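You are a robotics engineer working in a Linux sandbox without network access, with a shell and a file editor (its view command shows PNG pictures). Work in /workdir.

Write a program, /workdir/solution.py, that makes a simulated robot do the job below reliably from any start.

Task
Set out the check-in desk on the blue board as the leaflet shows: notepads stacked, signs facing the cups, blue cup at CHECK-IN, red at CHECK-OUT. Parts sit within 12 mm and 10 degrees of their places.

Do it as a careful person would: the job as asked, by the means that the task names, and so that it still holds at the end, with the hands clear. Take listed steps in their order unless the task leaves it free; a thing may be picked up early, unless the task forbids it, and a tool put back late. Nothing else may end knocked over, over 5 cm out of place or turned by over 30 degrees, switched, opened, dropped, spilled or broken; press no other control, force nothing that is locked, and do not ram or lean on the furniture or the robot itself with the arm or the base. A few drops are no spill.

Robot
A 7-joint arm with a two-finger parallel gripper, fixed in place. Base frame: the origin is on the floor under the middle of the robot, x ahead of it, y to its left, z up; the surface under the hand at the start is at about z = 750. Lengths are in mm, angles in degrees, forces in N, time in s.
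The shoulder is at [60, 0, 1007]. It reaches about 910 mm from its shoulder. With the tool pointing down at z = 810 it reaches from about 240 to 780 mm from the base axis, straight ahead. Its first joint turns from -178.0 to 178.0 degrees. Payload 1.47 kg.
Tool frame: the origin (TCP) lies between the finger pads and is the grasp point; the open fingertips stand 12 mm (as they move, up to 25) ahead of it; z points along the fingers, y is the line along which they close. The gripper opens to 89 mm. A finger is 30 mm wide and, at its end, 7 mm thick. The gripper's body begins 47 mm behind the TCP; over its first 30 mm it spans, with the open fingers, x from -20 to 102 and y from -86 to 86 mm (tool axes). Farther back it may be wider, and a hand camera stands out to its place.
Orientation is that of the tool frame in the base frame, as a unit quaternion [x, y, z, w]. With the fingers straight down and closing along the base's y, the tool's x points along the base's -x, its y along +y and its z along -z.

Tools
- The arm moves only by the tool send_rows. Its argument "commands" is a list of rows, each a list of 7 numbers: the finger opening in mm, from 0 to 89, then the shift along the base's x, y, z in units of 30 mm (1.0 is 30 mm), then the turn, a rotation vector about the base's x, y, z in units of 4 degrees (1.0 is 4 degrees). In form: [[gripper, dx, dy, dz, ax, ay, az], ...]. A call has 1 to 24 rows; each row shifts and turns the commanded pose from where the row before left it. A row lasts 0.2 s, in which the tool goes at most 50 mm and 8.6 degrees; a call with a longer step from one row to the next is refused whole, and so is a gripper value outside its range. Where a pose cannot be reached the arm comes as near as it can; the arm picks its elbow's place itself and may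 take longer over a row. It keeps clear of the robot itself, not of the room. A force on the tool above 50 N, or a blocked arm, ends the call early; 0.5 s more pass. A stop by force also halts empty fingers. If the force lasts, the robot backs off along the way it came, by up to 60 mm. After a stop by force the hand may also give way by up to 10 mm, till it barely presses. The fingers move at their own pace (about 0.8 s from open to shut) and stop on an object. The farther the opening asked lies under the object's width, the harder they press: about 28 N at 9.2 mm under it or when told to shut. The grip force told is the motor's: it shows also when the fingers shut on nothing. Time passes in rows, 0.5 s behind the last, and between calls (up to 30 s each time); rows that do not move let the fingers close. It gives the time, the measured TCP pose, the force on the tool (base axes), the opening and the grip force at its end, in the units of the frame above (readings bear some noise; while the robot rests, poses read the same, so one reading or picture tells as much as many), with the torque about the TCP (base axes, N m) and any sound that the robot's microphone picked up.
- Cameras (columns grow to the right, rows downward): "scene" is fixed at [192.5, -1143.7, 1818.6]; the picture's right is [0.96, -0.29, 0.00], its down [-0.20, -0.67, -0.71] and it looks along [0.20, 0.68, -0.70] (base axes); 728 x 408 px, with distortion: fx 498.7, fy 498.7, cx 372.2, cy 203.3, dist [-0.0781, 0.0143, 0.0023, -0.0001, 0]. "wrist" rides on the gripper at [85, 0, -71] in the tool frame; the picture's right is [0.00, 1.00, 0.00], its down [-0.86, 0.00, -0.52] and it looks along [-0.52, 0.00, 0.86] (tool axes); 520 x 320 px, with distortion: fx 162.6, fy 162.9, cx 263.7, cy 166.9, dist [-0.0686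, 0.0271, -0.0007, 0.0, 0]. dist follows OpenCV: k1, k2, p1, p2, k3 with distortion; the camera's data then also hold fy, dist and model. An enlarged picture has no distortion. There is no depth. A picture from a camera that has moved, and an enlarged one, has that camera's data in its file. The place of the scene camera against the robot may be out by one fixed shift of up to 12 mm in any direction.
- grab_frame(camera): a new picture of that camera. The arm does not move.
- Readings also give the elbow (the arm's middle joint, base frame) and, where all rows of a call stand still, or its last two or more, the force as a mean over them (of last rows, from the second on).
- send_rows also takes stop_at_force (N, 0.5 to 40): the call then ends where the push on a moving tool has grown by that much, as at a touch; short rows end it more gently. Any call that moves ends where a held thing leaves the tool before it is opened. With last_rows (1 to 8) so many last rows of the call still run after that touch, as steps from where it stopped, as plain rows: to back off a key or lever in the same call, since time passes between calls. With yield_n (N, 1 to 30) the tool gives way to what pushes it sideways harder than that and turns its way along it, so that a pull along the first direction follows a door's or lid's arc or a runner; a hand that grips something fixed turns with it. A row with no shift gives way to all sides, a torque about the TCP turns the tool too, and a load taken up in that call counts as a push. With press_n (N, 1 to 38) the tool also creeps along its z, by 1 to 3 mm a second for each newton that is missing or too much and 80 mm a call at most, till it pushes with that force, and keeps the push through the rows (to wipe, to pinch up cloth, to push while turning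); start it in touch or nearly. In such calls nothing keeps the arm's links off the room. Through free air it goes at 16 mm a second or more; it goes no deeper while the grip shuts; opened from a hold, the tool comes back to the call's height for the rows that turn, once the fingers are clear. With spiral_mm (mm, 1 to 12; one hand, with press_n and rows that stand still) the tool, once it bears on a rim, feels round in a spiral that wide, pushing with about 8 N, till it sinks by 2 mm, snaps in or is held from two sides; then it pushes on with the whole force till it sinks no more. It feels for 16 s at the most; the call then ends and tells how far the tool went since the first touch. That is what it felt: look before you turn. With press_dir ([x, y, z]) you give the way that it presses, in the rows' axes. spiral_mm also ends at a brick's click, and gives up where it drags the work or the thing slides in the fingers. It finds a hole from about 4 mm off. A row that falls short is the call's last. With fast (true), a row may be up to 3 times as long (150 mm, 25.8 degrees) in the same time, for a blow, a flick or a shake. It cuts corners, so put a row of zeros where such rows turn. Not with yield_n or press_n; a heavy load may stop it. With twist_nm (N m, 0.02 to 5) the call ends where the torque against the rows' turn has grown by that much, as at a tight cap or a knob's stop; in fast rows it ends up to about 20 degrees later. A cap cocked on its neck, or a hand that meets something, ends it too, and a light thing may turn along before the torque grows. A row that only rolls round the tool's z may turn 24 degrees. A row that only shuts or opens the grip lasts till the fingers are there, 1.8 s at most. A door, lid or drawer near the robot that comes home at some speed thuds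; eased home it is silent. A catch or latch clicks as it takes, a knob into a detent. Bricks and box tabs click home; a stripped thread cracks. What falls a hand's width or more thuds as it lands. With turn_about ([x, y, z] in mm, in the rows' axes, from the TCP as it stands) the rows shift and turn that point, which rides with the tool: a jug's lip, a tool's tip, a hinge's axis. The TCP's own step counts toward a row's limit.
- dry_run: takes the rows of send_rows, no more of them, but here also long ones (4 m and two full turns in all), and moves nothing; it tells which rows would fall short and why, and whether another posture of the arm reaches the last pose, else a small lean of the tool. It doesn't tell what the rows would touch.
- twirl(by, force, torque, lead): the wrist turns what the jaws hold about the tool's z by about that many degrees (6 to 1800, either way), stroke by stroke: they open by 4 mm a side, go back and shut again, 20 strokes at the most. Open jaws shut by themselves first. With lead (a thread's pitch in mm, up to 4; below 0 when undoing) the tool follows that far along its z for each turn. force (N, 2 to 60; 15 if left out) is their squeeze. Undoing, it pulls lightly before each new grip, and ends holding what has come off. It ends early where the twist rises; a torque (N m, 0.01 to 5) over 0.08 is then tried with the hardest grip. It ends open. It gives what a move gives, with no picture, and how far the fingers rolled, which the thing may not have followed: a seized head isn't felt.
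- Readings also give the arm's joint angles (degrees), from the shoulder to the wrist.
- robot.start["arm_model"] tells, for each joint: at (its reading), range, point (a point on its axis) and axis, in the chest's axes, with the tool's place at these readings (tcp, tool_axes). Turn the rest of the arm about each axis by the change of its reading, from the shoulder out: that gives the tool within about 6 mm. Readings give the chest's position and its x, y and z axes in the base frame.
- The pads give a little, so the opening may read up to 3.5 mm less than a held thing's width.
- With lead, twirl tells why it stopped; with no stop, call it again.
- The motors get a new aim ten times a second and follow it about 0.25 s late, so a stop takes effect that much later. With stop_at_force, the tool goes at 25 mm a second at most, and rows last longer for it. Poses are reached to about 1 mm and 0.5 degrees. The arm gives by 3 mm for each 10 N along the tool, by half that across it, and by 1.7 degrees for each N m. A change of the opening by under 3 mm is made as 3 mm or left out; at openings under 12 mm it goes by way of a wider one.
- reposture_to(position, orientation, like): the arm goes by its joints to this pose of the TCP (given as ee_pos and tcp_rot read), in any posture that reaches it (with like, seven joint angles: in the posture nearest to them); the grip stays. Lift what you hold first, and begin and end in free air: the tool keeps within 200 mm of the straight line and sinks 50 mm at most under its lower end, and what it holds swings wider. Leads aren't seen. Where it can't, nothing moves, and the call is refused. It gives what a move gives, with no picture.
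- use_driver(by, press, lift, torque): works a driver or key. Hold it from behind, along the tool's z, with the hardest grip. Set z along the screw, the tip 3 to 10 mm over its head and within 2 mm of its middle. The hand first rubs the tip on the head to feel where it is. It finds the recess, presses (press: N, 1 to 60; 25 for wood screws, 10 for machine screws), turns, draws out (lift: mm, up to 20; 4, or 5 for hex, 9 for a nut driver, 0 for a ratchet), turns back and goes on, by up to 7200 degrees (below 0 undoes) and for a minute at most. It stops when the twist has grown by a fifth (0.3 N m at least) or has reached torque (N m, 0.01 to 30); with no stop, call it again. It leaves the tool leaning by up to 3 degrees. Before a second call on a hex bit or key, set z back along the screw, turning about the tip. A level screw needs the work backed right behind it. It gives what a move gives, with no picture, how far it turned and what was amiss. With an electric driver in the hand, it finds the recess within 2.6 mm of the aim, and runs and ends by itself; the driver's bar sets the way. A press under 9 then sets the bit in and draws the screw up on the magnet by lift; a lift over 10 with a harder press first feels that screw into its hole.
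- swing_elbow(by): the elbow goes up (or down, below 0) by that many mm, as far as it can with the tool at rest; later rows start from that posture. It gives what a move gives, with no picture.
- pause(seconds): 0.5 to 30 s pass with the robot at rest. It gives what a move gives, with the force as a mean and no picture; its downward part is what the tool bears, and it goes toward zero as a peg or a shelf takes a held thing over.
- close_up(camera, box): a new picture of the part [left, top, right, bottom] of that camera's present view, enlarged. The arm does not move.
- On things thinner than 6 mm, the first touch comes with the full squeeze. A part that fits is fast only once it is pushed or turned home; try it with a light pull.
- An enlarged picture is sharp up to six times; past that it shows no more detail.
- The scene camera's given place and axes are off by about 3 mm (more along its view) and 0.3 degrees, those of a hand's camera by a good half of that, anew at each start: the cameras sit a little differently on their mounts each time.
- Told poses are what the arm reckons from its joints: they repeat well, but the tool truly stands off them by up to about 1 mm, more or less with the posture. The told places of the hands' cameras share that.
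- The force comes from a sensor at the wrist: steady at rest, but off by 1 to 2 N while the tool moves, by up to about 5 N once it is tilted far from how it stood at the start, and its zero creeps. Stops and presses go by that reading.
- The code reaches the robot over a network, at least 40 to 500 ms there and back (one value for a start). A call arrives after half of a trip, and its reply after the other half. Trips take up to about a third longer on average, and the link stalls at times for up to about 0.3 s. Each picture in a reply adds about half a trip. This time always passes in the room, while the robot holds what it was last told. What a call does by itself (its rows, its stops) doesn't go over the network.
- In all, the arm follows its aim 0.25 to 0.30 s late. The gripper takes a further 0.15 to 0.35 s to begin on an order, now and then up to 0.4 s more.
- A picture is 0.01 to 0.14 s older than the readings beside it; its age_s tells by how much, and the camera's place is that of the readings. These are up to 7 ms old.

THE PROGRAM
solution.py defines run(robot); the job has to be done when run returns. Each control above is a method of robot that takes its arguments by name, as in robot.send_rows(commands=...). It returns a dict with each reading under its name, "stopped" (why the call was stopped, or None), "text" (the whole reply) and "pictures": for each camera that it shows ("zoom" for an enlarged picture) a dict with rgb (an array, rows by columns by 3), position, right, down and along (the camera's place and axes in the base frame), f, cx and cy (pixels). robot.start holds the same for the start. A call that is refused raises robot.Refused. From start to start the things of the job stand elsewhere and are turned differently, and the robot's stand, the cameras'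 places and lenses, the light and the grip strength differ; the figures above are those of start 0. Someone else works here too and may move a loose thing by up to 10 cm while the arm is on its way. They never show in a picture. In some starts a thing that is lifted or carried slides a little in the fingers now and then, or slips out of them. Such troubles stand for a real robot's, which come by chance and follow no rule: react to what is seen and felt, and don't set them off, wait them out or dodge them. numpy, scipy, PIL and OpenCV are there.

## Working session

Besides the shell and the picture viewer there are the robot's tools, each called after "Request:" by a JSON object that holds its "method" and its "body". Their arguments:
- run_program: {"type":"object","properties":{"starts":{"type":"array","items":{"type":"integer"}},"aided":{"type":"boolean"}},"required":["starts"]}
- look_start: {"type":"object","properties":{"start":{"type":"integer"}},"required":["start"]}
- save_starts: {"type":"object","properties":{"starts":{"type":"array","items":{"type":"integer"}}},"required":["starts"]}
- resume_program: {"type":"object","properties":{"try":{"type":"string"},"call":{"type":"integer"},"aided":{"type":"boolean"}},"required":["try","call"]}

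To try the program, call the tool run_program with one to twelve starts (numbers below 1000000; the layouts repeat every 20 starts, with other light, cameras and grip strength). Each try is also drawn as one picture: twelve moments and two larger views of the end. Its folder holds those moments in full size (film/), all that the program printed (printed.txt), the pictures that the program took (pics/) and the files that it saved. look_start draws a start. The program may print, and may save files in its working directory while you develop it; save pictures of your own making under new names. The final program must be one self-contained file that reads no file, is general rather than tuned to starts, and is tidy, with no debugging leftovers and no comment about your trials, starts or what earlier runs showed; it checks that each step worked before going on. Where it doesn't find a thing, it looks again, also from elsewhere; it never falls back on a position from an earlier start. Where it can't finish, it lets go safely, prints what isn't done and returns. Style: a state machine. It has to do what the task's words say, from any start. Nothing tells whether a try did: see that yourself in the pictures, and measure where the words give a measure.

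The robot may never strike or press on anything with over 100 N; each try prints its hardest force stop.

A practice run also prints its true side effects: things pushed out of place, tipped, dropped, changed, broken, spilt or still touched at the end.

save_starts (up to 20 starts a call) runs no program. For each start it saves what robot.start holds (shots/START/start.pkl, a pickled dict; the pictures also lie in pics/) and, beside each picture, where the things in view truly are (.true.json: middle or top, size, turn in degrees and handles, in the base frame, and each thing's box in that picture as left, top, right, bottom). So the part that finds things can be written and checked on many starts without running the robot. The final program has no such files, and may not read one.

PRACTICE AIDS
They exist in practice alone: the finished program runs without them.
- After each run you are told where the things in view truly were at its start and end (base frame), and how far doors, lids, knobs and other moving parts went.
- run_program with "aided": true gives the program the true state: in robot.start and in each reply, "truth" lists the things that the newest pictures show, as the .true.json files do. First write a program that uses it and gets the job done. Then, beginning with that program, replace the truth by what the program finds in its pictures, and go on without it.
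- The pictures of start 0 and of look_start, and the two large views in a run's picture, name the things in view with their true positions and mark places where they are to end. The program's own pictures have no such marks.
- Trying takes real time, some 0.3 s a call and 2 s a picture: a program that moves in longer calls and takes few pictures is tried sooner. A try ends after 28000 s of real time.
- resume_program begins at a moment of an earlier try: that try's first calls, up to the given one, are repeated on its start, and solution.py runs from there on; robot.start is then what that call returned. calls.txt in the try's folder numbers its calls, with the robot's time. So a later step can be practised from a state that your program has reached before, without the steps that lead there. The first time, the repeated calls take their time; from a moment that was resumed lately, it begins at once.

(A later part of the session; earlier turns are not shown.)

```bash
cd /workdir && cat src/b_plan.py
```

```text
# --------------------------------------------------------------------------
# Grasps and paths
# --------------------------------------------------------------------------


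EVERY_WAY = range(0, 360, 15)
LYING = 86   # the tilt of a slightly tapered part on its side


@dataclass
class Grasp:
    """One way to take and set down a part. Frames are the tool's, relative to the part at rest."""
    way_in: list          # the hovering place, the place round the part, and any move before the jaws shut
    hold: np.ndarray      # relative to the part while it is carried
    landing: np.ndarray   # where the part touches down
    way_out: list         # after the jaws have opened
    opening: float        # on the way in
    squeeze: float        # the opening asked while the part is held
    release: float        # on the way out
    width: tuple          # the range that the opening reads while the part is held
    cost: float = 0.0


def plain_grasp(hold, rise, opening, squeeze, width, cost):
    """The hand comes and goes straight over the part; a steep one comes along its fingers, as the part may be lying."""
    above = shift(0, 0, rise) @ hold
    hover = hold @ shift(0, 0, -rise) if hold[2, 2] > -0.75 else above
    return Grasp([hover, hold], hold, hold, [above], opening, squeeze, opening, width, cost)


def wall_grasps(leans, radius, height, depth, taper, opening, width):
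    """Pinches of a round wall, one finger inside, the tips `depth` below the rim."""
    grasps = []
    for heading, side, (lean, roll) in itertools.product(EVERY_WAY, (1, -1), leans):
        hold = (turn("z", heading) @ shift(0, side * radius, height) @ turn("x", -side * taper)
                @ shift(0, 0, -depth / 2) @ leaning(0, lean, roll) @ shift(0, 0, depth / 2 - fingertip(0)))
        grasps.append(plain_grasp(hold, depth + 45, opening, 0, width, lean / 8))
    return grasps


def outer_grasps(leans, height, bite, size, opening, squeeze, rise, headings=EVERY_WAY, along=(0,)):
    """Grips across a part that bear at `height`, with the tips `bite` beyond that."""
    return [plain_grasp(turn("z", heading) @ shift(x, 0, height) @ leaning(0, lean, roll) @ shift(0, 0, bite - fingertip(size)),
                        rise, opening, squeeze, (squeeze - 2, size + 5), lean / 8 + abs(x) / 10)
            for heading, (lean, roll), x in itertools.product(headings, leans, along)]


def end_grasps():
    """Grips for a lying holder, from its rim to its floor."""
    return [plain_grasp(turn("z", heading) @ shift(14, 0, 15.5) @ turn("y", 90) @ leaning(side, lean) @ shift(0, 0, -fingertip(31)),
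                        55, 44, 21, (27, 36), 8 + lean / 8)
            for heading, side, lean in itertools.product(EVERY_WAY, (90, -90), (0, 20))]


def dearer(grasps, cost):
    return [replace(grasp, cost=grasp.cost + cost) for grasp in grasps]


def with_narrow(grasps, opening):
    """The grasps, and each once more for a cramped spot, with the jaws only just wide enough."""
    return grasps + dearer([replace(grasp, opening=opening) for grasp in grasps], 10)


def tipping_grasps():
    """Grips for an eraser on its side. It is set on an edge, tilted so far that it drops onto its felt."""
    grasps = []
    for side, heading, lean in itertools.product((1, -1), (0, 180), (0, 15, 30)):
        hold = shift(0, side * 19, 19) @ turn("x", -side * 90) @ leaning(heading, lean) @ shift(0, 0, 8 - fingertip(38))
        landing = shift(0, -side * 26) @ turn("x", side * 40) @ shift(0, side * 26) @ hold
        grasps.append(Grasp([hold @ shift(0, 0, -60), hold], hold, landing, [landing @ shift(0, 0, -50)],
                            58, 26, 48, (28, 43), 10 + lean / 8))
    return grasps


def sign_grasps():
    """Pinches of the sign's face; the card is never squeezed edge to edge.

    Where the arm cannot reach along the face's slope, the closing jaws tip the sign onto its front edge."""
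    grasps = []
    for tip, along, slant, side in itertools.product((0, 17, 34), range(-75, 76, 25), (0, 15, 30, 45, 55), (1, -1)):
        on_face = shift(0, along, SIGN_FACE - 12) @ leaning(90 * side, slant) @ shift(0, 0, 8 - fingertip(0))
        face, tipped = (shift(-SIGN_DEPTH / 2) @ turn("y", SIGN_LEAN - t) for t in (0, tip))
        hold, entry = face @ on_face, tipped @ on_face
        landing = shift(SIGN_SAG) @ hold
        opening = 22 + 1.8 * SIGN_FACE * np.sin(np.radians(tip))
        grasps.append(Grasp([shift(*tipped[:3, 2] * 65) @ entry, entry], hold, landing, [shift(*face[:3, 2] * 65) @ landing],
                            opening, 0, 20, (0.25, 4), abs(along) / 20 + slant / 15 + tip / 6))
    return grasps


def notepad_grasps(overhang):
    """Pinches of the notepad's near edge, which is set down `overhang` short of its place.

    The hand is too deep to lie level over the desk. It comes in pitched down and lifts the edge on its
    lower finger till pad and jaws are parallel; it sets the far edge down first and rolls out the same way."""
    grasps = []
    for lift, pitch, skew, roll in itertools.product((12, 19), (12, 20), (0, -15, 15, -28, 28, -38, 38), (90, -90)):
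        def jaws(angle, under):
            """The tool, pitched by the angle, with the edge that far under its middle plane."""
            return turn("y", angle) @ shift(0, 0, under) @ leaning(skew, 90, roll) @ shift(0, 0, 32 - fingertip(0))

        def tilted(pivot, angle):
            return shift(pivot - PAD_DEPTH / 2) @ turn("y", angle) @ shift(-pivot)

        edge = shift(-PAD_DEPTH / 2)
        entry = edge @ jaws(25, 12.5)
        lifted = tilted(PAD_DEPTH / 2 + 60, lift) @ jaws(0, PAD_THICKNESS / 2)
        down = shift(-overhang, 0, 6) @ edge @ jaws(34, 16)
        grasps.append(Grasp([shift(-58, 0, 28) @ entry, entry, lifted], edge @ jaws(0, PAD_THICKNESS / 2),
                            shift(-overhang) @ tilted(PAD_DEPTH, pitch) @ jaws(0, PAD_THICKNESS / 2),
                            [down, shift(-14) @ down, shift(-50, 0, 12) @ down], 33, 0, 32, (1.5, 9),
                            (lift - 12) / 2 + (pitch - 12) / 6 + skew ** 2 / 200))
    return grasps


def grasps_for(name, kind, fallen):
    def leans(*angles):
        return list(itertools.product(angles, (0, 180) if fallen else (0,)))

    steep = leans(45, 60, 75, 90) if fallen else []
    from_below = leans(90, 105, 120, 135, 155) if fallen else []
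    if kind == "pot":
        return (wall_grasps(leans(0, 12, 24, 34), 44, 100, 30, 3.5, 26, (0.25, 10))
                + wall_grasps(steep[:2], 44, 100, 22, 3.5, 22, (0.25, 12))
                + dearer(outer_grasps(steep[2:] + from_below, 16, 7, 80, 89, 68, 70), 10))
    if kind == "eraser":
        along = (0, -10, 10, -28, 28, -45, 45)
        cramped = outer_grasps(leans(0, 12, 24), 31, 4, 52, 62, 40, 60, (0, 180), along)
        return (outer_grasps(leans(0, 12, 24), 22, 10, 52, 72, 40, 70, (0, 180), along)
                + dearer(cramped, 12) + with_narrow(tipping_grasps(), 46) * fallen)
    if kind == "notepad":
        return notepad_grasps(OVERHANG[name])
    if kind == "sign":
        return sign_grasps()
    if kind == "holder":
        return (with_narrow(outer_grasps(leans(0, 12, 24, 34) + steep, 22, 9, 60, 76, 50, 60)
                            + outer_grasps(from_below, 9, 7, 57, 72, 46, 60), 67)
                + dearer(wall_grasps(leans(0, 12, 24, 34) + steep[:2], 29, 31, 18, 4.5, 20, (0.25, 10)), 10) + end_grasps() * fallen)
    if kind == "gel":
        return (with_narrow(outer_grasps(leans(0, 12, 24, 34), 62, 10, 42, 62, 30, 85)
                            + outer_grasps(steep, 58, 6, 42, 62, 30, 70) + outer_grasps(from_below[:8], 25, 6, 42, 62, 30, 70), 49)
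                + dearer(outer_grasps(leans(0, 12, 24, 34) + steep, 96, 7, 25, 36, 14, 60), 14))
    if name == "red cup" and not fallen:
        return outer_grasps(leans(0), 78.5, 4.5, 66, 80, 56, 45)
    return (with_narrow(outer_grasps(leans(0, 12, 24), 80, 16, 66, 84, 57, 65), 78)
            + with_narrow(outer_grasps(steep, 58, 8, 63, 84, 56, 70), 74)
            + with_narrow(outer_grasps(from_below, 22, 8, 53, 72, 47, 60), 63))


def load_points(kind, grasp):
    """The hand with the part in it."""
    part = hull_points(kind)
    part[:, :3] = apply(inverse(grasp.hold), part[:, :3])
    return np.vstack([hand_points(grasp.width[1]), part])


def through(frames, step=20.0, swing=5.0):
    return frames[:1] + [T for A, B in zip(frames, frames[1:]) for T in line(A, B, step, swing)]


@dataclass
class Plan:
    grasp: Grasp
    goal: np.ndarray      # the part's frame when it is set down; a round part may be turned as suits the arm
    posture: np.ndarray   # at the hovering place
    cost: float


@dataclass
class Push:
    way: list             # the tool's frames: hovering, behind the part, and at the end
    opening: float
    posture: np.ndarray   # at the hovering place
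    goal: np.ndarray      # the part's frame at the end


class Planner:
    def __init__(self, model):
        self.model = model

    def arc(self, A, B, bulge):
        """The tool's level way from A to over B, with the wrist going round the robot's column."""
        wrists = [apply(T, WRIST_IN_TOOL)[:2] - self.model.shoulder[:2] for T in (A, B)]
        radius = [np.hypot(*wrist) for wrist in wrists]
        bearing = [np.arctan2(wrist[1], wrist[0]) for wrist in wrists]
        aside = (B - A)[1::-1, 3] * (1, -1) / (np.linalg.norm((B - A)[:2, 3]) + 50)
        span = max(np.linalg.norm((B - A)[:2, 3]), np.hypot((bearing[1] - bearing[0]) * max(radius), radius[1] - radius[0]))
        n = int(max(np.hypot(span, 2.5 * bulge) / 22, np.linalg.norm(difference(A, B)[1]) / 4, abs(bearing[1] - bearing[0]) * 15, 3))
        spin, frames = wrap(2 * np.degrees(np.arctan2(*Rotation.from_matrix(B[:3, :3] @ A[:3, :3].T).as_quat()[2:]))), []
        for t in np.linspace(0, 1, n + 1):
            t = 0.5 * t + 0.5 * t * t * (3 - 2 * t)
            T = turn("z", t * spin) @ blend(A, turn("z", -spin) @ B, t)
            angle, r = np.interp(t, (0, 1), bearing), np.interp(t, (0, 1), radius)
            wrist = self.model.shoulder[:2] + r * np.array([np.cos(angle), np.sin(angle)]) + bulge * np.sin(np.pi * t) * aside
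            T[:3, 3] = *(wrist - (T[:3, :3] @ WRIST_IN_TOOL)[:2]), min(A[2, 3], B[2, 3])
            frames.append(T)
        return np.array(frames)

    @staticmethod
    def rises(frames, spheres, obstacles, gap):
        """By how much each frame has to be raised for the spheres to clear the obstacles."""
        rises, raised = np.full(len(frames), 256.0), frames.copy()
        for step in (128, 64, 32, 16, 8, 4):
            raised[:, 2, 3] = frames[:, 2, 3] + rises - step
            rises -= step * (clearance(obstacles, raised, spheres) > gap)
        return rises

    def carry(self, A, B, spheres, obstacles, bulge=0, gap=22.0):
        """A way from A to over B that is no higher than the obstacles call for, or None."""
        frames = self.arc(A, B, bulge)
        rises = self.rises(frames, spheres, obstacles, gap)
        if rises.max() == 256:
            return None
        rises[[0, -1]] = np.maximum(rises[[0, -1]], [A[2, 3], B[2, 3]] - frames[0, 2, 3])
        apart = np.abs(np.arange(len(frames))[:, None] - np.arange(len(frames)))
        frames[:, 2, 3] += (rises - 14 * np.clip(apart - 1, 0, None)).max(1)
        return line(A, frames[0], 15)[:-1] + list(frames)

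    def lowest_carry(self, A, q, B, kind, grasp, obstacles, gap):
        """Of the ways that the arm can follow from the posture q, the one that keeps the part lowest and nearest to the board."""
        spheres, board = load_points(kind, grasp), [o for o in obstacles if o[0] == "board"]
        ways = []
        for bulge in (0, -70, 70, -140, 140, -210, 210):
            way = self.carry(A, B, spheres, obstacles, bulge, gap)
            if way is not None and (not bulge or clearance(ROBOT, way, spheres).min() > 25):
                part = (np.array(way) @ inverse(grasp.hold))[:, :3, 3]
                exposure = (part[:, 2] - TABLE + 0.5 * (distance(board, part * (1, 1, 0) + (0, 0, TABLE - 90)) + 60).clip(0)).mean()
                strain = self.strain(way + line(way[-1], B), np.array([q]), obstacles)[0]
                if strain < 100:
                    ways.append((exposure * (0.5 + len(way) / 50) + 2 * strain, way))
        return min(ways, key=lambda way: way[0])[1] if ways else None

    def strain(self, frames, q, obstacles):
        """How hard it is for the arm to follow the frames, from each of the first postures."""
        track, strain = self.model.follow(frames, q)
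        forearm, elbow = (gaps.reshape(track.shape[:2]).min(0) for gaps in (
            self.model.forearm_clearance(obstacles + ROBOT, track.reshape(-1, 7)), self.model.elbow_clearance(track.reshape(-1, 7))))
        return (strain + np.clip(25 - forearm, 0, None) + 100 * (forearm < 3) + np.clip(10 - elbow, 0, None) / 4
                + np.abs(track[..., [4, 6]]).max(0).sum(1) / 100)

    def best_posture(self, frames, obstacles):
        """The first posture from which the arm follows the frames most easily, and its strain."""
        q = self.model.postures(frames[0])
        if not len(q):
            return None, np.inf
        strain = self.strain(frames, q, obstacles)
        return q[strain.argmin()], strain.min()

    def end_cost(self, part, frames, openings, obstacles):
        """For each grasp, how cramped and how awkward the hand is between its two frames at one end of the way."""
        far, near = np.moveaxis(part @ np.array(frames), 1, 0)
        tools = np.stack([far + t * (near - far) for t in (0, 0.4, 0.65, 0.85, 1)], 1)
        wrists = near[:, :3, 3] + near[:, :3, :3] @ WRIST_IN_TOOL - self.model.shoulder
        reach = np.linalg.norm(wrists, axis=1)
        camera_side = (near[:, :2, 0] * wrists[:, :2]).sum(1) / np.linalg.norm(wrists[:, :2], axis=1)
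        ground = [o for o in obstacles if o[0] in GROUND]
        things = ROBOT + [o for o in obstacles if o[0] not in GROUND and np.linalg.norm((o[1] - part)[:2, 3]) < 500]
        gap, free = np.zeros(len(tools)), (reach < 725) & (near[:, 2, 2] < 0.1)
        for these, opening in itertools.product((ground, things), set(openings)):
            some = free & (np.array(openings) == opening)
            gap[some] = clearance(these, tools[some], hand_points(opening)).reshape(-1, tools.shape[1]).min(1)
            free[some] = gap[some] > 1
        return np.clip(20 - gap, 0, None) ** 2 / 20 + np.clip(reach - 640, 0, None) / 10 + 1 - camera_side + 100 * ~free

    def goals(self, part, target):
        """The frames in which the part may end at the target, each with a cost."""
        if part.kind not in ROUND:
            return [(target, 0)]
        if part.fallen:
            return [(target @ turn("z", spin), 0) for spin in range(0, 360, 30)]
        swung = self.model.bearing(target[:3, 3]) - self.model.bearing(part.frame[:3, 3]) + yaw_of(part.frame) - yaw_of(target)
        return [(target @ turn("z", swung + extra), abs(extra) / 60) for extra in (0, -30, 30, -60, 60)]

    def plan(self, desk, part, targets):
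        """The grasp and the posture that best suit both ends of the way to one of the targets, or None."""
        source, on_the_way = part.frame, desk.obstacles(desk.moving_with(part))
        grasps = grasps_for(part.name, part.kind, part.fallen)
        if any(tilt_of(target) > 45 for target in targets):
            grasps = [replace(g, way_out=g.way_in[:1]) for g in grasps]
        first = self.end_cost(source, [g.way_in[:2] for g in grasps], [g.opening for g in grasps], desk.around(part, source))
        first += [g.cost + sum(max(0, 15 - np.linalg.norm(difference(tool, source @ g.hold)[1]) / 3) for tool in part.failures())
                  for g in grasps]
        grasps, first = [g for g, cost in zip(grasps, first) if cost < 100], first[first < 100]
        options = []
        for target in targets if grasps else ():
            at_target = desk.around(part, target)
            for goal, extra in self.goals(part, target):
                last = self.end_cost(goal, [[g.way_out[0], g.landing] for g in grasps], [g.release for g in grasps], at_target)
                options += [(cost, g, goal) for cost, g in zip(first + last + extra, grasps) if cost < 100]
        best = None
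        for count, (cost, g, goal) in enumerate(sorted(options, key=lambda option: option[0])[:150]):
            if best and (cost + 3 > best.cost or count >= 40):
                break
            way = self.carry(source @ g.way_in[-1], goal @ g.landing, load_points(part.kind, g), on_the_way)
            if way is not None:
                frames = (through([source @ T for T in g.way_in]) + way[:-1]
                          + through([way[-1]] + [goal @ T for T in [g.landing] + g.way_out]))
                posture, strain = self.best_posture(frames, on_the_way)
                if strain < 100 and (best is None or cost + strain < best.cost):
                    best = Plan(g, goal, posture, cost + strain)
        DBG("  plan", len(grasps), len(options), best and (round(float(best.cost), 1), round(best.grasp.cost, 1), best.grasp.opening, np.round(best.grasp.hold[:3, 2], 2).tolist(), np.round(best.grasp.hold[:3, 3]).tolist(), best.posture.round().tolist(), best.goal[:3, 3].round().tolist()))
        return best

    def next_move(self, desk, part):
        """A plan that takes the part to its place. Where that is hard, one that stands or lays it in the open."""
        choices = [(0, [desk.target(part)])] if desk.is_ready_for(part) else []
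        if part.fallen or not choices:
            spots = desk.spare_spots(part)
            choices.append((20, spots))
            if part.fallen and part.kind in ROUND:
                attitudes = [(heading, LYING) for heading in (180, 90, -90, 0)] + [(0, 180)] * int(tilt_of(part.frame) > 135)
                choices += [(25, [spot @ resting(desk.look(part), turn("z", self.model.bearing(spot[:3, 3]) + heading) @ turn("y", tilt))])
                            for heading, tilt in attitudes for spot in spots[:2]]
        best = None
        for extra, targets in choices:
            if best and best.cost < extra + 15:
                break
            plan = self.plan(desk, part, targets)
            if plan and tilt_of(plan.goal) > 45:
                extra += self.onward_cost(desk, part, plan.goal, tilt_of(plan.goal) > 135)
            if plan and (best is None or plan.cost + extra < best.cost):
                best = replace(plan, cost=plan.cost + extra)
        return best

    def onward_cost(self, desk, part, frame, inverted):
        """How hard it would be to take the part from the frame to its place."""
        present, part.frame = part.frame, frame
        plan = None if inverted else self.plan(desk, part, [part.place])
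        part.frame = present
        return plan.cost if plan else 100 + 200 * inverted

    def push(self, desk, pad):
        """The first push of a notepad that there is room for, with a fingertip on either side of its middle."""
        stances = [(opening, side) for side in (0, 12, -12, 24, -24, 36, -36) for opening in (70, 88, 45) if opening / 2 - abs(side) > 5]
        for heading, goal in desk.pushes(pad):
            lane, obstacles = flat(*pad.frame[:2, 3], 0, yaw_of(goal) + heading), desk.around(pad, goal)
            now, then = (apply(inverse(lane) @ T, hull_points(pad.kind)[:, :3]) for T in (pad.frame, goal))
            end = then[:, 0].min() + 6 * (goal is pad.place)   # the rack's back stops it
            for highest, (opening, side), depth, gap, roll in itertools.product((goal[2, 3], np.inf), stances, (3, -1.2), (25, 7), (0, 180)):
                edge = now[np.abs(now[:, 1] - side) < opening / 2 + 14]
                start, _, height = edge[edge[:, 0] < edge[:, 0].min() + 15].min(0)
                way = [lane @ shift(x - FINGER_WIDTH / 2, side, min(height, highest) - depth + fingertip(opening) + up) @ leaning(0, 0, roll)
                       for x, up in ((start - gap, 100), (start - gap, 0), (end, 0))]
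                if clearance(obstacles + ROBOT, through(way), hand_points(opening)).min() > 0.5:
                    posture, strain = self.best_posture(through(way), obstacles)
                    if strain < 30:
                        DBG("  push", heading, goal[:3, 3].round(), opening, side, depth, gap, roll, round(strain), way[1][:3, 3].round())
                        return Push(way, opening, posture, goal)
        raise Trouble(f"there is no way to push the {pad.name}")

    def swing_is_free(self, q0, q1, spheres, obstacles):
        """Whether the arm stays clear when its joints go evenly from one posture to the other."""
        q = np.linspace(q0, q1, int(np.abs(q1 - q0).max() / 3) + 2)
        tools, steps = self.model.forward(q)[0], np.arange(len(q))
        to_things, to_robot = (np.minimum(clearance(things, tools, spheres), self.model.forearm_clearance(things, q))
                               for things in (obstacles, ROBOT))
        for gaps, margin in ((to_things, 45), (to_robot, 15), (self.model.elbow_clearance(q), 8)):
            needed = np.minimum(margin, np.minimum(gaps[0] - 3 + 1.5 * steps, gaps[-1] - 3 + 1.5 * steps[::-1]))
            if (gaps < needed).any():
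                return False
        return True

    def route(self, start, q0, goal, q1, spheres, obstacles):
        """How far to rise before and to sink after a swing, and the postures that the swing goes through."""
        rises = (0, 50, 100, 160, 220)
        ends = []
        for T, q in ((start, q0), (goal, q1)):
            raised = [(0, q)]
            for rise in rises[1:]:
                (q,), (miss,) = self.model.solve(shift(0, 0, rise) @ T, [q], 12)
                if miss > 2 or self.model.forearm_clearance(ROBOT, q[None])[0] < 5:
                    break
                raised.append((rise, q))
            ends.append(raised)
        pairs = sorted(itertools.product(*ends), key=lambda pair: pair[0][0] + pair[1][0])
        for share in (None, 0.5, 0.0, 1.0):
            for (up, first), (down, last) in pairs:
                postures = [first, last]
                if share is not None:
                    between = first + share * (last - first)
                    bearing = np.clip(self.model.bearing(blend(start, goal, share)[:3, 3]), -70, 70)
                    postures.insert(1, np.array([bearing, -10, 0, 110, between[4] / 2, 60, between[6]]))
                if all(self.swing_is_free(a, b, spheres, obstacles) for a, b in zip(postures, postures[1:])):
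                    return up, postures[1:], down
        return None
```

```bash
cd /workdir && cat src/f_desk.py
```

```text
# --------------------------------------------------------------------------
# What is where on the desk
# --------------------------------------------------------------------------

POSSIBLE, CONVINCING, SURE = 0.2, 0.3, 0.45
RESTS = {"notepad": PAD_REST, "sign": SIGN_REST}
LEVELS = {"notepad": (PAD_REST, 0, RAIL_HEIGHT, RAIL_HEIGHT + PAD_THICKNESS), "sign": (SIGN_REST, 0)}
BEARERS = {"notepad": ("notepad",), "cup": ("holder", "cup")}
TILTS = {"round": [(0, pitch) for pitch in (0, 25, 50, 75, 95, 180)],   # roll and pitch in which fallen parts are looked for
         "eraser": list(itertools.product(range(-90, 91, 30), (-20, 0, 20))) + [(0, pitch) for pitch in (-68, -44, 44, 68)],
         "sign": list(itertools.product(range(-24, 25, 12), range(-66, 45, 22))),
         "notepad": list(itertools.product((-12, 0, 12), repeat=2))}
SLIDES = {"sign": [(0, y) for y in (-50, -25, 25, 50)], "eraser": [(-20, 0), (20, 0)]}   # lengthwise, where edges tell little
GOES_ON = {"upper notepad": "lower notepad", "blue cup": "CHECK-IN holder", "red cup": "CHECK-OUT holder"}


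@dataclass(eq=False)
class Part:
    name: str
    kind: str
    place: np.ndarray          # the frame that the leaflet gives it
    origin: np.ndarray = None  # where it was first found
    frame: np.ndarray = None   # where it was last known to be
    located: bool = False      # whether that is believed to hold now
    taken: bool = False        # whether it has been in the hand
    searches: int = 0
    tries: int = 0
    failed: tuple = ()         # its frame and the tool's in each try that went wrong

    @property
    def fallen(self):
        return self.frame is not None and bool(tilt_of(self.frame) > 3)

    def failures(self):
        """The tool's frames in the tries that failed with the part where it is now."""
        return [tool for frame, tool in self.failed if self.offset(frame)[0] < 15]

    def offset(self, frame):
        """Its distance and its angle from a frame."""
        move, spin = difference(frame, self.frame)
        if self.kind in ROUND:
            return np.linalg.norm(move), tilt_of(inverse(frame) @ self.frame)
        return np.linalg.norm(move), np.linalg.norm(spin)

    def is_home(self, slack=0.0):
        """Whether it was at its place when last seen, with room to spare for errors of sight."""
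        if self.frame is None:
            return False
        x, y, z = (self.frame - self.place)[:3, 3]
        return max(np.hypot(x, y), abs(z)) < 8.5 + slack and self.offset(self.place)[1] < 6.5 + slack


class Desk:
    def __init__(self, board, edge):
        self.board, self.edge = board, edge
        self.parts = [Part(name, kind, board @ shift(*place)) for name, kind, place in LEAFLET]
        self.fixtures = [("table", edge), ("board", board), ("rack", board)]
        self.blue, self.red = self.part("blue cup"), self.part("red cup")
        self.nested = False

    def part(self, name):
        return next((part for part in self.parts if part.name == name), None)

    def moving_with(self, part):
        return [self.blue, self.red] if self.nested and part is self.blue else [part]

    def look(self, part):
        if part.kind == "cup" and self.nested:
            return LOOKS["nested " + part.name]
        return LOOKS[part.name if part.name in LOOKS else part.kind]

    def note(self, part, frame):
        part.frame, part.located = frame, True
        if part.kind == "cup" and self.nested:
            other, rise = (self.red, NESTING) if part is self.blue else (self.blue, -NESTING)
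            other.frame, other.located = frame @ shift(0, 0, rise), True
        if part.origin is None:
            part.origin = frame
        if not part.taken and part.kind in RESTS and frame[2, 3] > TABLE + RESTS[part.kind] - 5:
            rest = part.kind + " rest"
            if not any(kind == rest and np.linalg.norm((T - frame)[:3, 3]) < 10 for kind, T in self.fixtures):
                self.fixtures.append((rest, frame))

    def doubt(self, part):
        for doubted in [self.blue, self.red] if part.kind == "cup" else [part]:
            doubted.located = False

    def target(self, part):
        """Where to set the part down: a cup goes where its holder truly stands."""
        if part.kind == "cup":
            return flat(*self.part(GOES_ON[part.name]).frame[:2, 3], part.place[2, 3], yaw_of(part.place))
        return part.place

    def spare_spots(self, part):
        """A few frames, far from other things, at which a part can be stood up."""
        spots = [other.origin[:3, 3] for other in self.parts if other.origin is not None and other.origin[2, 3] < TABLE + 3]
        spots += list(apply(self.board, list(itertools.product((-120, -50, 20), range(-200, 201, 100), [0]))))
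        things = [o for o in self.obstacles(self.moving_with(part)) if o[0] not in GROUND]
        frames = [flat(*spot, yaw) for spot in spots for yaw in ([0] if part.kind in ROUND else range(0, 360, 45))]
        gaps = clearance(things, frames, hull_points(part.kind))
        return [frames[i] for i in np.argsort(-gaps)[:6 if part.kind in ROUND else 40] if gaps[i] > 20]

    def berth(self, pad):
        """Where to push a notepad, and how far beyond that it is free to go sideways.

        It goes squarely onto the rack or the rest that bears it. One that lies flat cannot be pinched till it juts
        over the desk's edge; the arm has room for that at the board's right corner."""
        if pad.frame[2, 3] > self.board[2, 3] + 6:
            for kind, T, berth, lane in (("rack", self.board, pad.place, -20), ("notepad rest", pad.origin, pad.origin, 0)):
                if distance([(pad.kind, pad.frame)], apply(T, hull_points(kind)[:, :3])).min() < 15:
                    return berth, lane
        return self.board @ shift(apply(inverse(self.board), self.edge[:3, 3])[0] + PAD_DEPTH / 2 - 39, -230), 75

    def pushes(self, pad):
        """Straight pushes that take a notepad towards its berth, as headings and goals; the last runs along its line."""
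        berth, lane = self.berth(pad)
        x, y, _ = apply(inverse(berth), pad.frame[:3, 3])
        if abs(y) < 7:
            return [(180 * (x > 5), berth)]
        pushes = [(-90 * np.sign(y), berth @ shift(x))]
        if abs(x - lane) > 10:
            pushes.insert(int(x < lane + 45), (180 * (x > lane), berth @ shift(lane, y)))
        return pushes

    def is_placed(self, part, slack=0.0):
        return part.located and part.is_home(slack) and not (part is self.red and self.nested)

    def has_base(self, part):
        return part.name not in GOES_ON or self.is_placed(self.part(GOES_ON[part.name]), 2)

    def blocker(self, part):
        """A stray part that is in the way at this one's place, or None."""
        hull = apply(part.place, hull_points(part.kind)[:, :3])
        strays = [other for other in self.parts if other.located and not other.is_home(2) and other not in self.moving_with(part)]
        return next((other for other in strays if distance([(other.kind, other.frame)], hull).min() < 3), None)

    def is_ready_for(self, part):
        return self.has_base(part) and self.blocker(part) is None

    def is_covered(self, part):
        """Whether the part that belongs on this one lay on it when last seen."""
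        return any(GOES_ON.get(other.name) == part.name and other.frame is not None and part.frame is not None
                   and np.linalg.norm((other.frame - part.frame)[:3, 3]) < (PAD_DEPTH if part.kind == "notepad" else 15)
                   for other in self.parts)

    def obstacles(self, without=()):
        """The parts, the fixtures, and the room behind them all that is left to the leaflet."""
        back = max([320] + [apply(inverse(self.board), part.origin[:3, 3])[0] + 45 for part in self.parts
                            if part.kind in ROUND and part.origin is not None])
        return (self.fixtures + [("screen", self.board @ shift(back, 0, -BOARD_THICKNESS) @ turn("y", 27))]
                + [(part.kind, part.frame) for part in self.parts if part.frame is not None and part not in without])

    def around(self, part, frame):
        """The obstacles to the hand while it has the part in this frame; not what bears the part or lies in it."""
        hull = apply(frame, hull_points(part.kind)[:, :3])
        return [o for o in self.obstacles([part]) if o[0] not in BEARERS.get(part.kind, ()) or distance([o], hull).min() > 8]

    def in_front_of(self, part):
        """The pieces of other parts that may hide this one."""
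        return [(piece, other.frame) for other in self.parts for piece in self.look(other)
                if other.located and other is not part and other.kind != "pot"
                and not (self.nested and other.kind == part.kind == "cup")]

    def levels(self, kind, point):
        """The heights at which a part of this kind can stand over a point."""
        on_board = (np.abs(apply(inverse(self.board), point)[:2]) < (200, 270)).all()
        in_holder = kind == "cup" and any(part.kind == "holder" and part.located and np.linalg.norm(part.frame[:2, 3] - point[:2]) < 15
                                          for part in self.parts)
        pads = [part.frame[2, 3] + PAD_THICKNESS for part in self.parts if part.kind == "notepad" != kind and part.located
                and (np.abs(apply(inverse(part.frame), point)[:2]) < (PAD_DEPTH / 2, PAD_WIDTH / 2)).all()]
        ground = max(pads, default=TABLE + BOARD_THICKNESS * on_board + HOLDER_FLOOR * in_holder)
        return ground + np.array(LEVELS.get(kind, [0]))

    def is_vacant(self, part, frame):
        """Whether no other part stands where this one would.

        A cup may stand in a holder and a notepad lie on the other; a sign gives way to what falls on it."""
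        core = apply(frame, middle_of(self.look(part)))
        for other in self.parts:
            if other is part or not other.located or {other.kind, part.kind} == {"cup", "holder"} or other.kind == "sign" != part.kind:
                continue
            if other.kind == part.kind == "notepad":
                if (np.abs(frame - other.frame)[:3, 3] < (40, 40, 4)).all():
                    return False
            elif distance([(other.kind, other.frame)], core) < 3:
                return False
        return True

    def sight(self, part, views, frame, reach=12, play=None):
        tilted = tilt_of(frame) > 3
        swing = reach if play is LOOSE else 7 if tilted or part.kind not in ROUND else 0
        return fit(views, self.look(part), frame, reach, swing, self.in_front_of(part), play or (PROPPED if tilted else SEATED))

    def pin_down(self, part, views, guess):
        """The best sighting near a rough guess, standing level on what is there."""
        rough = self.sight(part, views, guess, play=LEVEL).frame
        levels = self.levels(part.kind, rough[:3, 3])
        best = self.sight(part, views, flat(*rough[:2, 3], levels[np.abs(levels - rough[2, 3]).argmin()], yaw_of(rough)), 8)
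        if part.kind == "sign" and best.score > CONVINCING / 3:
            along = [self.sight(part, views, best.frame @ shift(0, y)) for y in (-40, -20, 20, 40)]
            best = max([best] + along, key=lambda sighting: sighting.score)
        return best

    def merit(self, part, sighting):
        """A sighting's score, less for one that is hardly in view or far from where the part was."""
        way = 0 if part.frame is None else np.linalg.norm((sighting.frame - part.frame)[:2, 3])
        return (sighting.score * self.is_vacant(part, sighting.frame)
                * ramp(sighting.coverage, 0.6, 2.0) * np.interp(way, (120, 320), (1, 0.75)))

    def guesses(self, part, volume, poses, count, near=None):
        places = itertools.islice(volume.places(self.look(part), poses, near), 300)
        return list(itertools.islice((T for T in places if self.is_vacant(part, T)), count))

    def search_standing(self, part, views, volume):
        """Sightings of a part that stands anywhere on the desk."""
        headings = [0] if part.kind in ROUND else range(0, 360, 10)
        poses = [flat(0, 0, TABLE + 2 + level, yaw) for level in LEVELS.get(part.kind, [0])[:2] for yaw in headings]
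        found = []
        for guess in self.guesses(part, volume, poses, 25):
            found.append(self.pin_down(part, views, guess))
            if len(found) >= 5 and any(self.merit(part, s) > SURE for s in found):
                break
        return found

    def search_fallen(self, part, views):
        """Sightings of a part that lies in any way, and on anything, near where it was last."""
        look, last, poses = self.look(part), part.frame[:2, 3], []
        headings = yaw_of(part.frame) + np.arange(-48, 49, 12) if part.kind in RESTS else range(0, 360, 15)
        for heading, (roll, pitch) in itertools.product(headings, TILTS.get(part.kind, TILTS["round"])):
            if pitch % 180 or heading == 0 or part.kind not in ROUND:
                T = resting(look, turn("z", heading) @ turn("x", roll) @ turn("y", pitch))
                poses += [shift(0, 0, TABLE + level) @ T for level in (3, 22, 41)]
        frames = self.guesses(part, ColourVolume(views, last - 220, last + 220), poses, 30, last)
        if part.kind == "sign":   # white on the white desk, it may show by its edges alone
            frames += [flat(*last, TABLE + 2, yaw_of(part.frame)) @ shift(x, y) @ resting(look, turn("y", pitch))
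                       for x, y, pitch in itertools.product(range(-72, 73, 18), (-30, 30), (-22, 0))]
        for reach, kept, slides in ((16, 8, []), (12, 3, SLIDES.get(part.kind, [])), (10, 3, []), (6, 1, [])):
            sightings = [self.sight(part, views, T, reach, LOOSE) for T in frames]
            sightings = sorted(sightings, key=lambda s: -self.merit(part, s))[:kept]
            DBG("  fallen", part.name, [(round(s.edges, 2), round(s.colours, 2), round(tilt_of(s.frame))) for s in sightings])
            frames = [s.frame @ shift(*slide) for s in sightings for slide in [(0, 0)] + slides]
        level = [self.pin_down(part, views, flat(*s.frame[:3, 3], yaw_of(s.frame))) for s in sightings if tilt_of(s.frame) < 10]
        return level + [replace(s, edges=0.9 * s.edges) for s in sightings]

    def locate(self, part, searches, needed):
        """Tries one search after another till one is sure, and notes the best sighting if it scores as needed."""
        found = []
        for search in searches:
            for nested in (True, False) if part is self.blue and not self.red.located else (self.nested and part.kind != "cup",):
                self.nested = nested
                found += [(self.merit(part, s), s, nested) for s in search(part)]
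            if any(merit > SURE for merit, _, _ in found):
                break
        merit, best, self.nested = max(found, key=lambda entry: entry[0], default=(0, None, self.nested))
        DBG("  found?", part.name, len(searches), best and (best.frame[:3, 3].round(1), round(yaw_of(best.frame), 1), round(best.edges, 2), round(best.colours, 2), round(best.coverage, 1), round(tilt_of(best.frame)), self.nested))
        if merit > needed:
            self.note(part, best.frame)

    def find(self, views, needed=CONVINCING):
        """Looks for the parts that are not located: where they were, then standing anywhere, then fallen."""
        volume = cache(lambda: ColourVolume(views, *WORK_AREA))
        searches = [lambda part: [] if part.frame is None else [self.sight(part, views, part.frame)],
                    lambda part: self.search_standing(part, views, volume()),
                    lambda part: [] if part.frame is None else self.search_fallen(part, views)]
        if not (self.red.located and self.blue.located):
            self.doubt(self.blue)
        for count in (1, 3):
            for part in self.parts:
                if not part.located:
                    self.locate(part, searches[:count], needed if count > 1 else CONVINCING if part.is_home() else SURE)
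```

```bash
cd /workdir && cat src/g_job.py
```

```text
# --------------------------------------------------------------------------
# Taking pictures
# --------------------------------------------------------------------------

# Bearing and radius round the shoulder, height, lean and roll of the tool.
SURVEY = [(25, 290, 1010, 0, -135), (-40, 290, 1010, 0, 135), (-50, 400, 1060, 30, 0),
          (-8, 560, 1050, 15, 0), (-8, 400, 1070, 35, 0), (40, 400, 1060, 30, 0)]
SECOND_SURVEY = [(60, 380, 1100, 25, 0), (15, 490, 1080, 25, 0), (-30, 490, 1080, 25, 0),
                 (-70, 380, 1100, 25, 0), (-15, 270, 1060, 0, 135)]


class Eyes:
    def __init__(self, robot, arm):
        self.robot, self.arm = robot, arm
        self.cameras = {name: Camera(np.eye(4), np.ones(3, np.float32)) for name in MOUNT_PLAY}
        self.whole = {name: View(robot.start["pictures"][name], camera, []) for name, camera in self.cameras.items()}
        self.mount = inverse(arm.pose) @ self.whole["wrist"].told

    def enlarged(self, name, low, high):
        picture = self.robot.close_up(camera=name, box=np.r_[low, high].tolist())["pictures"]["zoom"]
        bodies = [apply(self.arm.pose, body) for body in hand_bodies(self.arm.width)]
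        if name == "scene":
            bodies += arm_bodies(self.arm.model, self.arm.joints)
        return View(picture, self.cameras[name], bodies)

    def view_of(self, name, points):
        """An enlarged picture that takes in the points."""
        whole = self.whole[name]
        frame = self.arm.pose @ self.mount if name == "wrist" else whole.told
        pixels = np.clip(whole.project(points, frame @ whole.camera.correction), 0, whole.size)
        low, high = pixels.min(0), pixels.max(0)
        half = np.clip(((high - low) / whole.size).max(), 1 / 6, 1) * whole.size / 2
        middle = np.clip((low + high) / 2, half, whole.size - half)
        return self.enlarged(name, middle - half, middle + half)

    def view_round(self, name, points, margin):
        """An enlarged picture of the points and of the desk round them."""
        return self.view_of(name, np.vstack([points + offset for offset in ring(margin, 0)[:-1:9]]))

    def close_look(self, look, frame):
        return [self.view_round(name, apply(frame, np.vstack([piece.corners for piece in look])), 18) for name in self.cameras]

    def sweep(self):
        """What the hand's camera sees beyond the fingers, in three enlarged pictures."""
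        size = self.whole["wrist"].size
        return [self.enlarged("wrist", size * (left, 0.08), size * (left + 0.54, 0.62)) for left in (0, 0.23, 0.46)]

    def overview(self):
        return self.view_of("scene", np.array(list(itertools.product((200, 820), (-680, 520), (TABLE, TABLE + 100)))))


# --------------------------------------------------------------------------
# The job
# --------------------------------------------------------------------------

MAX_TRIES, MAX_SEARCHES, MAX_TROUBLES = 12, 12, 30


class State(Enum):
    SURVEY, CHOOSE, SEARCH, APPROACH, TAKE, CARRY, SET_DOWN, PUSH, VERIFY, RECOVER, INSPECT, FINISH, END = range(13)


class Job:
    """Each state is the method of its name, and returns the next state."""

    def __init__(self, robot):
        self.robot = robot
        self.arm = Arm(robot)
        self.eyes = Eyes(robot, self.arm)
        self.planner = Planner(self.arm.model)
        self.desk = self.part = self.plan = None
        self.holding = False
        self.inspected = False
        self.way_back = []     # frames that lead the empty hand out from among the parts
        self.troubles = 0

    def run(self):
        state = State.SURVEY
        while state is not State.END:
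            DBG("STATE", state.name, self.part and self.part.name, self.arm.reading["time"])
            try:
                state = getattr(self, state.name.lower())()
            except (Trouble, self.robot.Refused) as trouble:
                print(f"{state.name.lower()}: {trouble}")
                self.troubles += 1
                state = State.RECOVER if self.troubles < MAX_TROUBLES else State.END if state is State.FINISH else State.FINISH
        self.report()

    # Moves

    def go(self, goal, step=25.0, swing=5.0, **guard):
        stopped = self.arm.move(goal, step, swing, **guard)
        if stopped or self.arm.misses(goal):
            raise Trouble(stopped or "a pose is out of reach")

    def rise(self, height):
        """Goes straight up till the hand is over the height, or as far as the arm reaches."""
        lowest = apply(self.arm.pose, hand_points(self.arm.width)[:, :3])[:, 2].min()
        for rise in np.arange(height - lowest, 0, -20):
            goal = shift(0, 0, rise) @ self.arm.pose
            if self.arm.model.solve(goal, [self.arm.joints], 15)[1][0] < 2:
                return self.go(goal, 35)

    def route_to(self, goal, posture):
        obstacles = self.desk.obstacles() if self.desk else [("table", shift(-1000, 0, TABLE + 120))]
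        return self.planner.route(self.arm.pose, self.arm.joints, goal, posture, hand_points(self.arm.opening), obstacles)

    def travel(self, goal, posture):
        """Takes the empty hand to a frame in a given posture."""
        arm, route = self.arm, self.route_to(goal, posture)
        if route is None:
            raise Trouble("there is no free way")
        rise, postures, _ = route
        if rise:
            self.go(shift(0, 0, rise) @ arm.pose, 40)
        for last in postures:
            for q in np.linspace(arm.joints, last, int(np.abs(last - arm.joints).max() / 60) + 2)[1:]:
                frames = arm.model.forward(np.linspace(arm.joints, q, 16)[1:])[0]
                try:
                    stopped = arm.reposture(frames[-1], q)
                except self.robot.Refused:
                    stopped = arm.follow(frames)
                if stopped:
                    raise Trouble(stopped)
        self.go(goal, 30)

    def reach(self, goal):
        posture, _ = self.planner.best_posture([goal], self.desk.obstacles() if self.desk else [])
        if posture is None:
            raise Trouble("a pose is out of reach")
        self.travel(goal, posture)

    # Looking

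    def look_from(self, viewpoints):
        self.rise(TABLE + 150)
        views = []
        for bearing, radius, height, lean, roll in viewpoints:
            self.reach(flat(*self.arm.model.shoulder[:2], height, bearing) @ shift(radius) @ leaning(0, lean, roll))
            views += self.eyes.sweep()
        return views + [self.eyes.overview()]

    def look_round(self, point):
        """Views of a spot from above and from three sides, as far as the arm gets there."""
        self.rise(TABLE + 150)
        point, views = np.r_[point[:2], TABLE + 30], []
        for side, leans in ((-70, (35, 20)), (0, (40, 25)), (70, (35, 20)), (0, (0, 12))):
            goals = [shift(*point) @ leaning(self.arm.model.bearing(point) + side / share, lean) @ shift(-35, 0, -240)
                     for share in (1, 2) for lean in leans]
            for goal in goals:
                posture, strain = self.planner.best_posture([goal], self.desk.obstacles())
                gap = clearance(self.desk.obstacles() + ROBOT, goal, hand_points(self.arm.opening))[0]
                if strain < 30 and gap > 30 and self.route_to(goal, posture):
                    self.travel(goal, posture)
                    views.append(self.eyes.view_round("wrist", point, 210))
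                    break
        return views + [self.eyes.view_round("scene", point, 250)]

    def confirm(self, part, within=15.0):
        """Looks at the part from where the hand is, and tells whether it is about where it should be.

        Less will do where an earlier doubt about this very spot has proved groundless."""
        sighting = self.desk.sight(part, self.eyes.close_look(self.desk.look(part), part.frame), part.frame, 10)
        DBG("  confirm", part.name, sighting.frame, round(sighting.edges, 2), round(sighting.colours, 2), round(sighting.coverage, 2), np.round(part.offset(sighting.frame), 1))
        if sighting.score < CONVINCING / np.sqrt(1 + len(part.failures())) or part.offset(sighting.frame)[0] > within:
            return False
        self.desk.note(part, sighting.frame)
        return True

    def grips(self):
        """Whether the readings tell of the planned part between the fingers; a soft cup may take a moment to settle."""
        low, high = self.plan.grasp.width
        for _ in range(3):
            self.arm.rest()
            if low < self.arm.width < high and self.arm.reading["gripper_force"] > 0.6:
                return True
        return False

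    # States

    def survey(self):
        views = []
        for viewpoints in (SURVEY, SECOND_SURVEY):
            views += self.look_from(viewpoints)
            board = find_board(views, self.eyes.cameras)
            if board is not None:
                self.desk = Desk(board, find_edge(views, board))
                self.desk.find(views)
                return State.CHOOSE
        return State.FINISH

    def choose(self):
        desk = self.desk
        if any(not part.located and part.searches < MAX_SEARCHES for part in desk.parts):
            return State.SEARCH
        for part in desk.parts:
            if part.located and not desk.is_placed(part) and desk.has_base(part):
                part = desk.blocker(part) or part
                if part.tries < MAX_TRIES:
                    self.part, self.inspected = part, False
                    part.tries += 1
                    return State.PUSH if part.kind == "notepad" and desk.berth(part)[0] is part.place else State.APPROACH
        return State.FINISH if self.inspected else State.INSPECT

    def search(self):
        """Looks round the spot where a part went missing, and at its neighbours; then over the whole desk."""
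        desk, views = self.desk, []
        missing = [part for part in desk.parts if not part.located and part.searches < MAX_SEARCHES]
        for part in missing:
            part.searches += 1
        lost = self.part if self.part in missing else missing[0]
        if lost.frame is not None:
            views += self.look_round(lost.frame[:3, 3])
            neighbours = [part for part in desk.parts if part.located and not desk.is_covered(part)
                          and np.linalg.norm((part.frame - lost.frame)[:2, 3]) < 170]
            for part in neighbours:
                part.located = False
            missing += neighbours
            desk.find(views)
        for viewpoints, needed in ((SURVEY, CONVINCING), (SECOND_SURVEY, POSSIBLE)):
            if not all(part.located for part in missing):
                views += self.look_from(viewpoints)
                desk.find(views, needed)
        for part in missing:
            part.searches += 0 if part.located else MAX_SEARCHES // 2
        return State.CHOOSE

    def approach(self):
        desk, part = self.desk, self.part
        self.plan = self.planner.next_move(desk, part)
        if self.plan is None and part.kind == "notepad":
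            return State.PUSH
        if self.plan is None:
            part.tries += MAX_TRIES // 3
            raise Trouble(f"there is no way to take the {part.name}")
        self.arm.grip(self.plan.grasp.opening)
        self.travel(part.frame @ self.plan.grasp.way_in[0], self.plan.posture)
        if not self.confirm(part):
            raise Trouble(f"the {part.name} has moved")
        return State.TAKE

    def take(self):
        part, grasp = self.part, self.plan.grasp
        self.way_back = [part.frame @ grasp.way_in[0]]
        self.go(self.way_back[0])
        self.go(part.frame @ grasp.way_in[1], 10, stop_at_force=6)
        if not self.confirm(part, 5):
            raise Trouble(f"the {part.name} has moved")
        for T in grasp.way_in[1:]:
            self.way_back.insert(0, self.arm.pose)
            self.go(part.frame @ T, 4, 2)
        self.arm.grip(grasp.squeeze)
        if not self.grips():
            raise Trouble(f"the fingers did not get the {part.name}")
        self.holding = part.taken = True
        self.desk.nested &= part is not self.desk.red
        return State.CARRY

    def carry(self):
        """Keeps the part low. A notepad may sag, so its way to the rack is felt, and taken higher after a touch."""
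        desk, part, grasp = self.desk, self.part, self.plan.grasp
        self.way_back = []
        self.go(shift(0, 0, 15) @ self.arm.pose, 5)
        for gap in (12 if part is desk.red else 22, 70, 120):
            way = self.planner.lowest_carry(self.arm.pose, self.arm.joints, self.plan.goal @ grasp.landing, part.kind, grasp,
                                            desk.obstacles(desk.moving_with(part)), gap)
            if way is None:
                raise Trouble("there is no free way")
            felt = sum(np.linalg.norm((T - way[-1])[:2, 3]) < 200 for T in way[1:]) if part.kind == "notepad" else 0
            stopped = self.arm.follow(way[:len(way) - felt]) or felt and self.arm.follow(way[-felt:], stop_at_force=5)
            if not self.grips():
                raise Trouble(stopped or f"the {part.name} did not come along")
            if not self.arm.misses(way[-1], 10 if stopped else 30):
                return State.SET_DOWN
        raise Trouble(stopped or "a pose is out of reach")

    def set_down(self):
        desk, part, grasp = self.desk, self.part, self.plan.grasp
        goal = self.plan.goal
        landing = goal @ grasp.landing
        if self.arm.pose[2, 3] > landing[2, 3] + 35:
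            self.arm.move(shift(0, 0, 35) @ landing, 15)
        if not self.grips():
            raise Trouble(f"the {part.name} has slipped out")
        self.arm.move(shift(0, 0, -1) @ landing, 5, stop_at_force=3)
        if self.arm.misses(landing, 15 if part.kind == "cup" else 30):
            raise Trouble(f"the {part.name} touched down too early")
        self.arm.grip(grasp.release)
        self.holding = False
        desk.note(part, goal @ shift(-OVERHANG.get(part.name, 0)))
        self.way_back = [goal @ T for T in grasp.way_out]
        self.back_out(5 if part.kind == "notepad" else 15)
        return State.PUSH if part.kind == "notepad" else State.VERIFY

    def back_out(self, step):
        while self.way_back:
            self.go(self.way_back.pop(0), step, 2.5)

    def push(self):
        """Slides a notepad by its edge with both fingertips, which also squares it."""
        push = self.planner.push(self.desk, self.part)
        hover, start, end = push.way
        self.travel(hover, push.posture)
        self.arm.grip(push.opening)
        self.way_back = [hover]
        self.go(shift(0, 0, 25) @ start)
        self.go(start, 10, stop_at_force=5)
        self.arm.move(end, 4, stop_at_force=4)
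        self.desk.note(self.part, push.goal)
        self.way_back = [shift(0, 0, rise) @ blend(self.arm.pose, start, 0.3) for rise in (0, 100)]
        self.back_out(20)
        return State.VERIFY

    def verify(self):
        self.plan = None
        if not self.confirm(self.part):
            self.desk.doubt(self.part)
        return State.CHOOSE

    def recover(self):
        if self.desk is None:
            return State.SURVEY
        if self.plan:
            self.part.failed += ((self.part.frame, self.part.frame @ self.plan.grasp.hold),)
        if self.holding:
            self.let_go()
        elif self.way_back and self.plan:
            self.arm.grip(self.plan.grasp.opening)
        self.plan = None
        if self.part:
            self.desk.doubt(self.part)
        self.back_out(10)
        return State.CHOOSE

    def let_go(self):
        """Ends a carry that has failed: notes where the part fell, or puts it back."""
        part, grasp = self.part, self.plan.grasp
        self.holding = False
        if self.grips():
            origin = part.frame @ grasp.way_in[-1]
            self.arm.move(shift(0, 0, 25) @ self.arm.pose, 10)
            way = self.planner.carry(self.arm.pose, origin, load_points(part.kind, grasp), self.desk.obstacles(self.desk.moving_with(part)))
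            if way is not None and not self.arm.follow(way):
                self.arm.move(shift(0, 0, -1) @ origin, 5, stop_at_force=3)
                self.way_back = [part.frame @ T for T in grasp.way_in[-2::-1]]
            else:
                self.arm.move(shift(0, 0, TABLE - self.arm.pose[2, 3]) @ self.arm.pose, 5, stop_at_force=3)
        if not self.way_back:
            fallen = self.arm.pose @ inverse(grasp.hold)
            self.desk.note(part, flat(*fallen[:2, 3], self.desk.levels(part.kind, fallen[:3, 3]).min(), yaw_of(fallen)))
        self.arm.grip(grasp.opening)

    def inspect(self):
        self.part = None
        views = self.look_from(SURVEY[::-1])
        for part in [part for part in self.desk.parts if not self.desk.is_covered(part)]:
            part.located = False
        self.desk.find(views)
        self.inspected = True
        return State.CHOOSE

    def finish(self):
        if self.holding:
            self.let_go()
        self.back_out(10)
        self.rise(TABLE + 200)
        return State.END

    def report(self):
        if self.desk is None:
            print("Nothing is done: the board was not found.")
            return
        undone = [part.name for part in self.desk.parts if not self.desk.is_placed(part, 3.5)]
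        print("Not in place: " + ", ".join(undone) + "." if undone else "The desk is set out.")


def run(robot):
    Job(robot).run()
```

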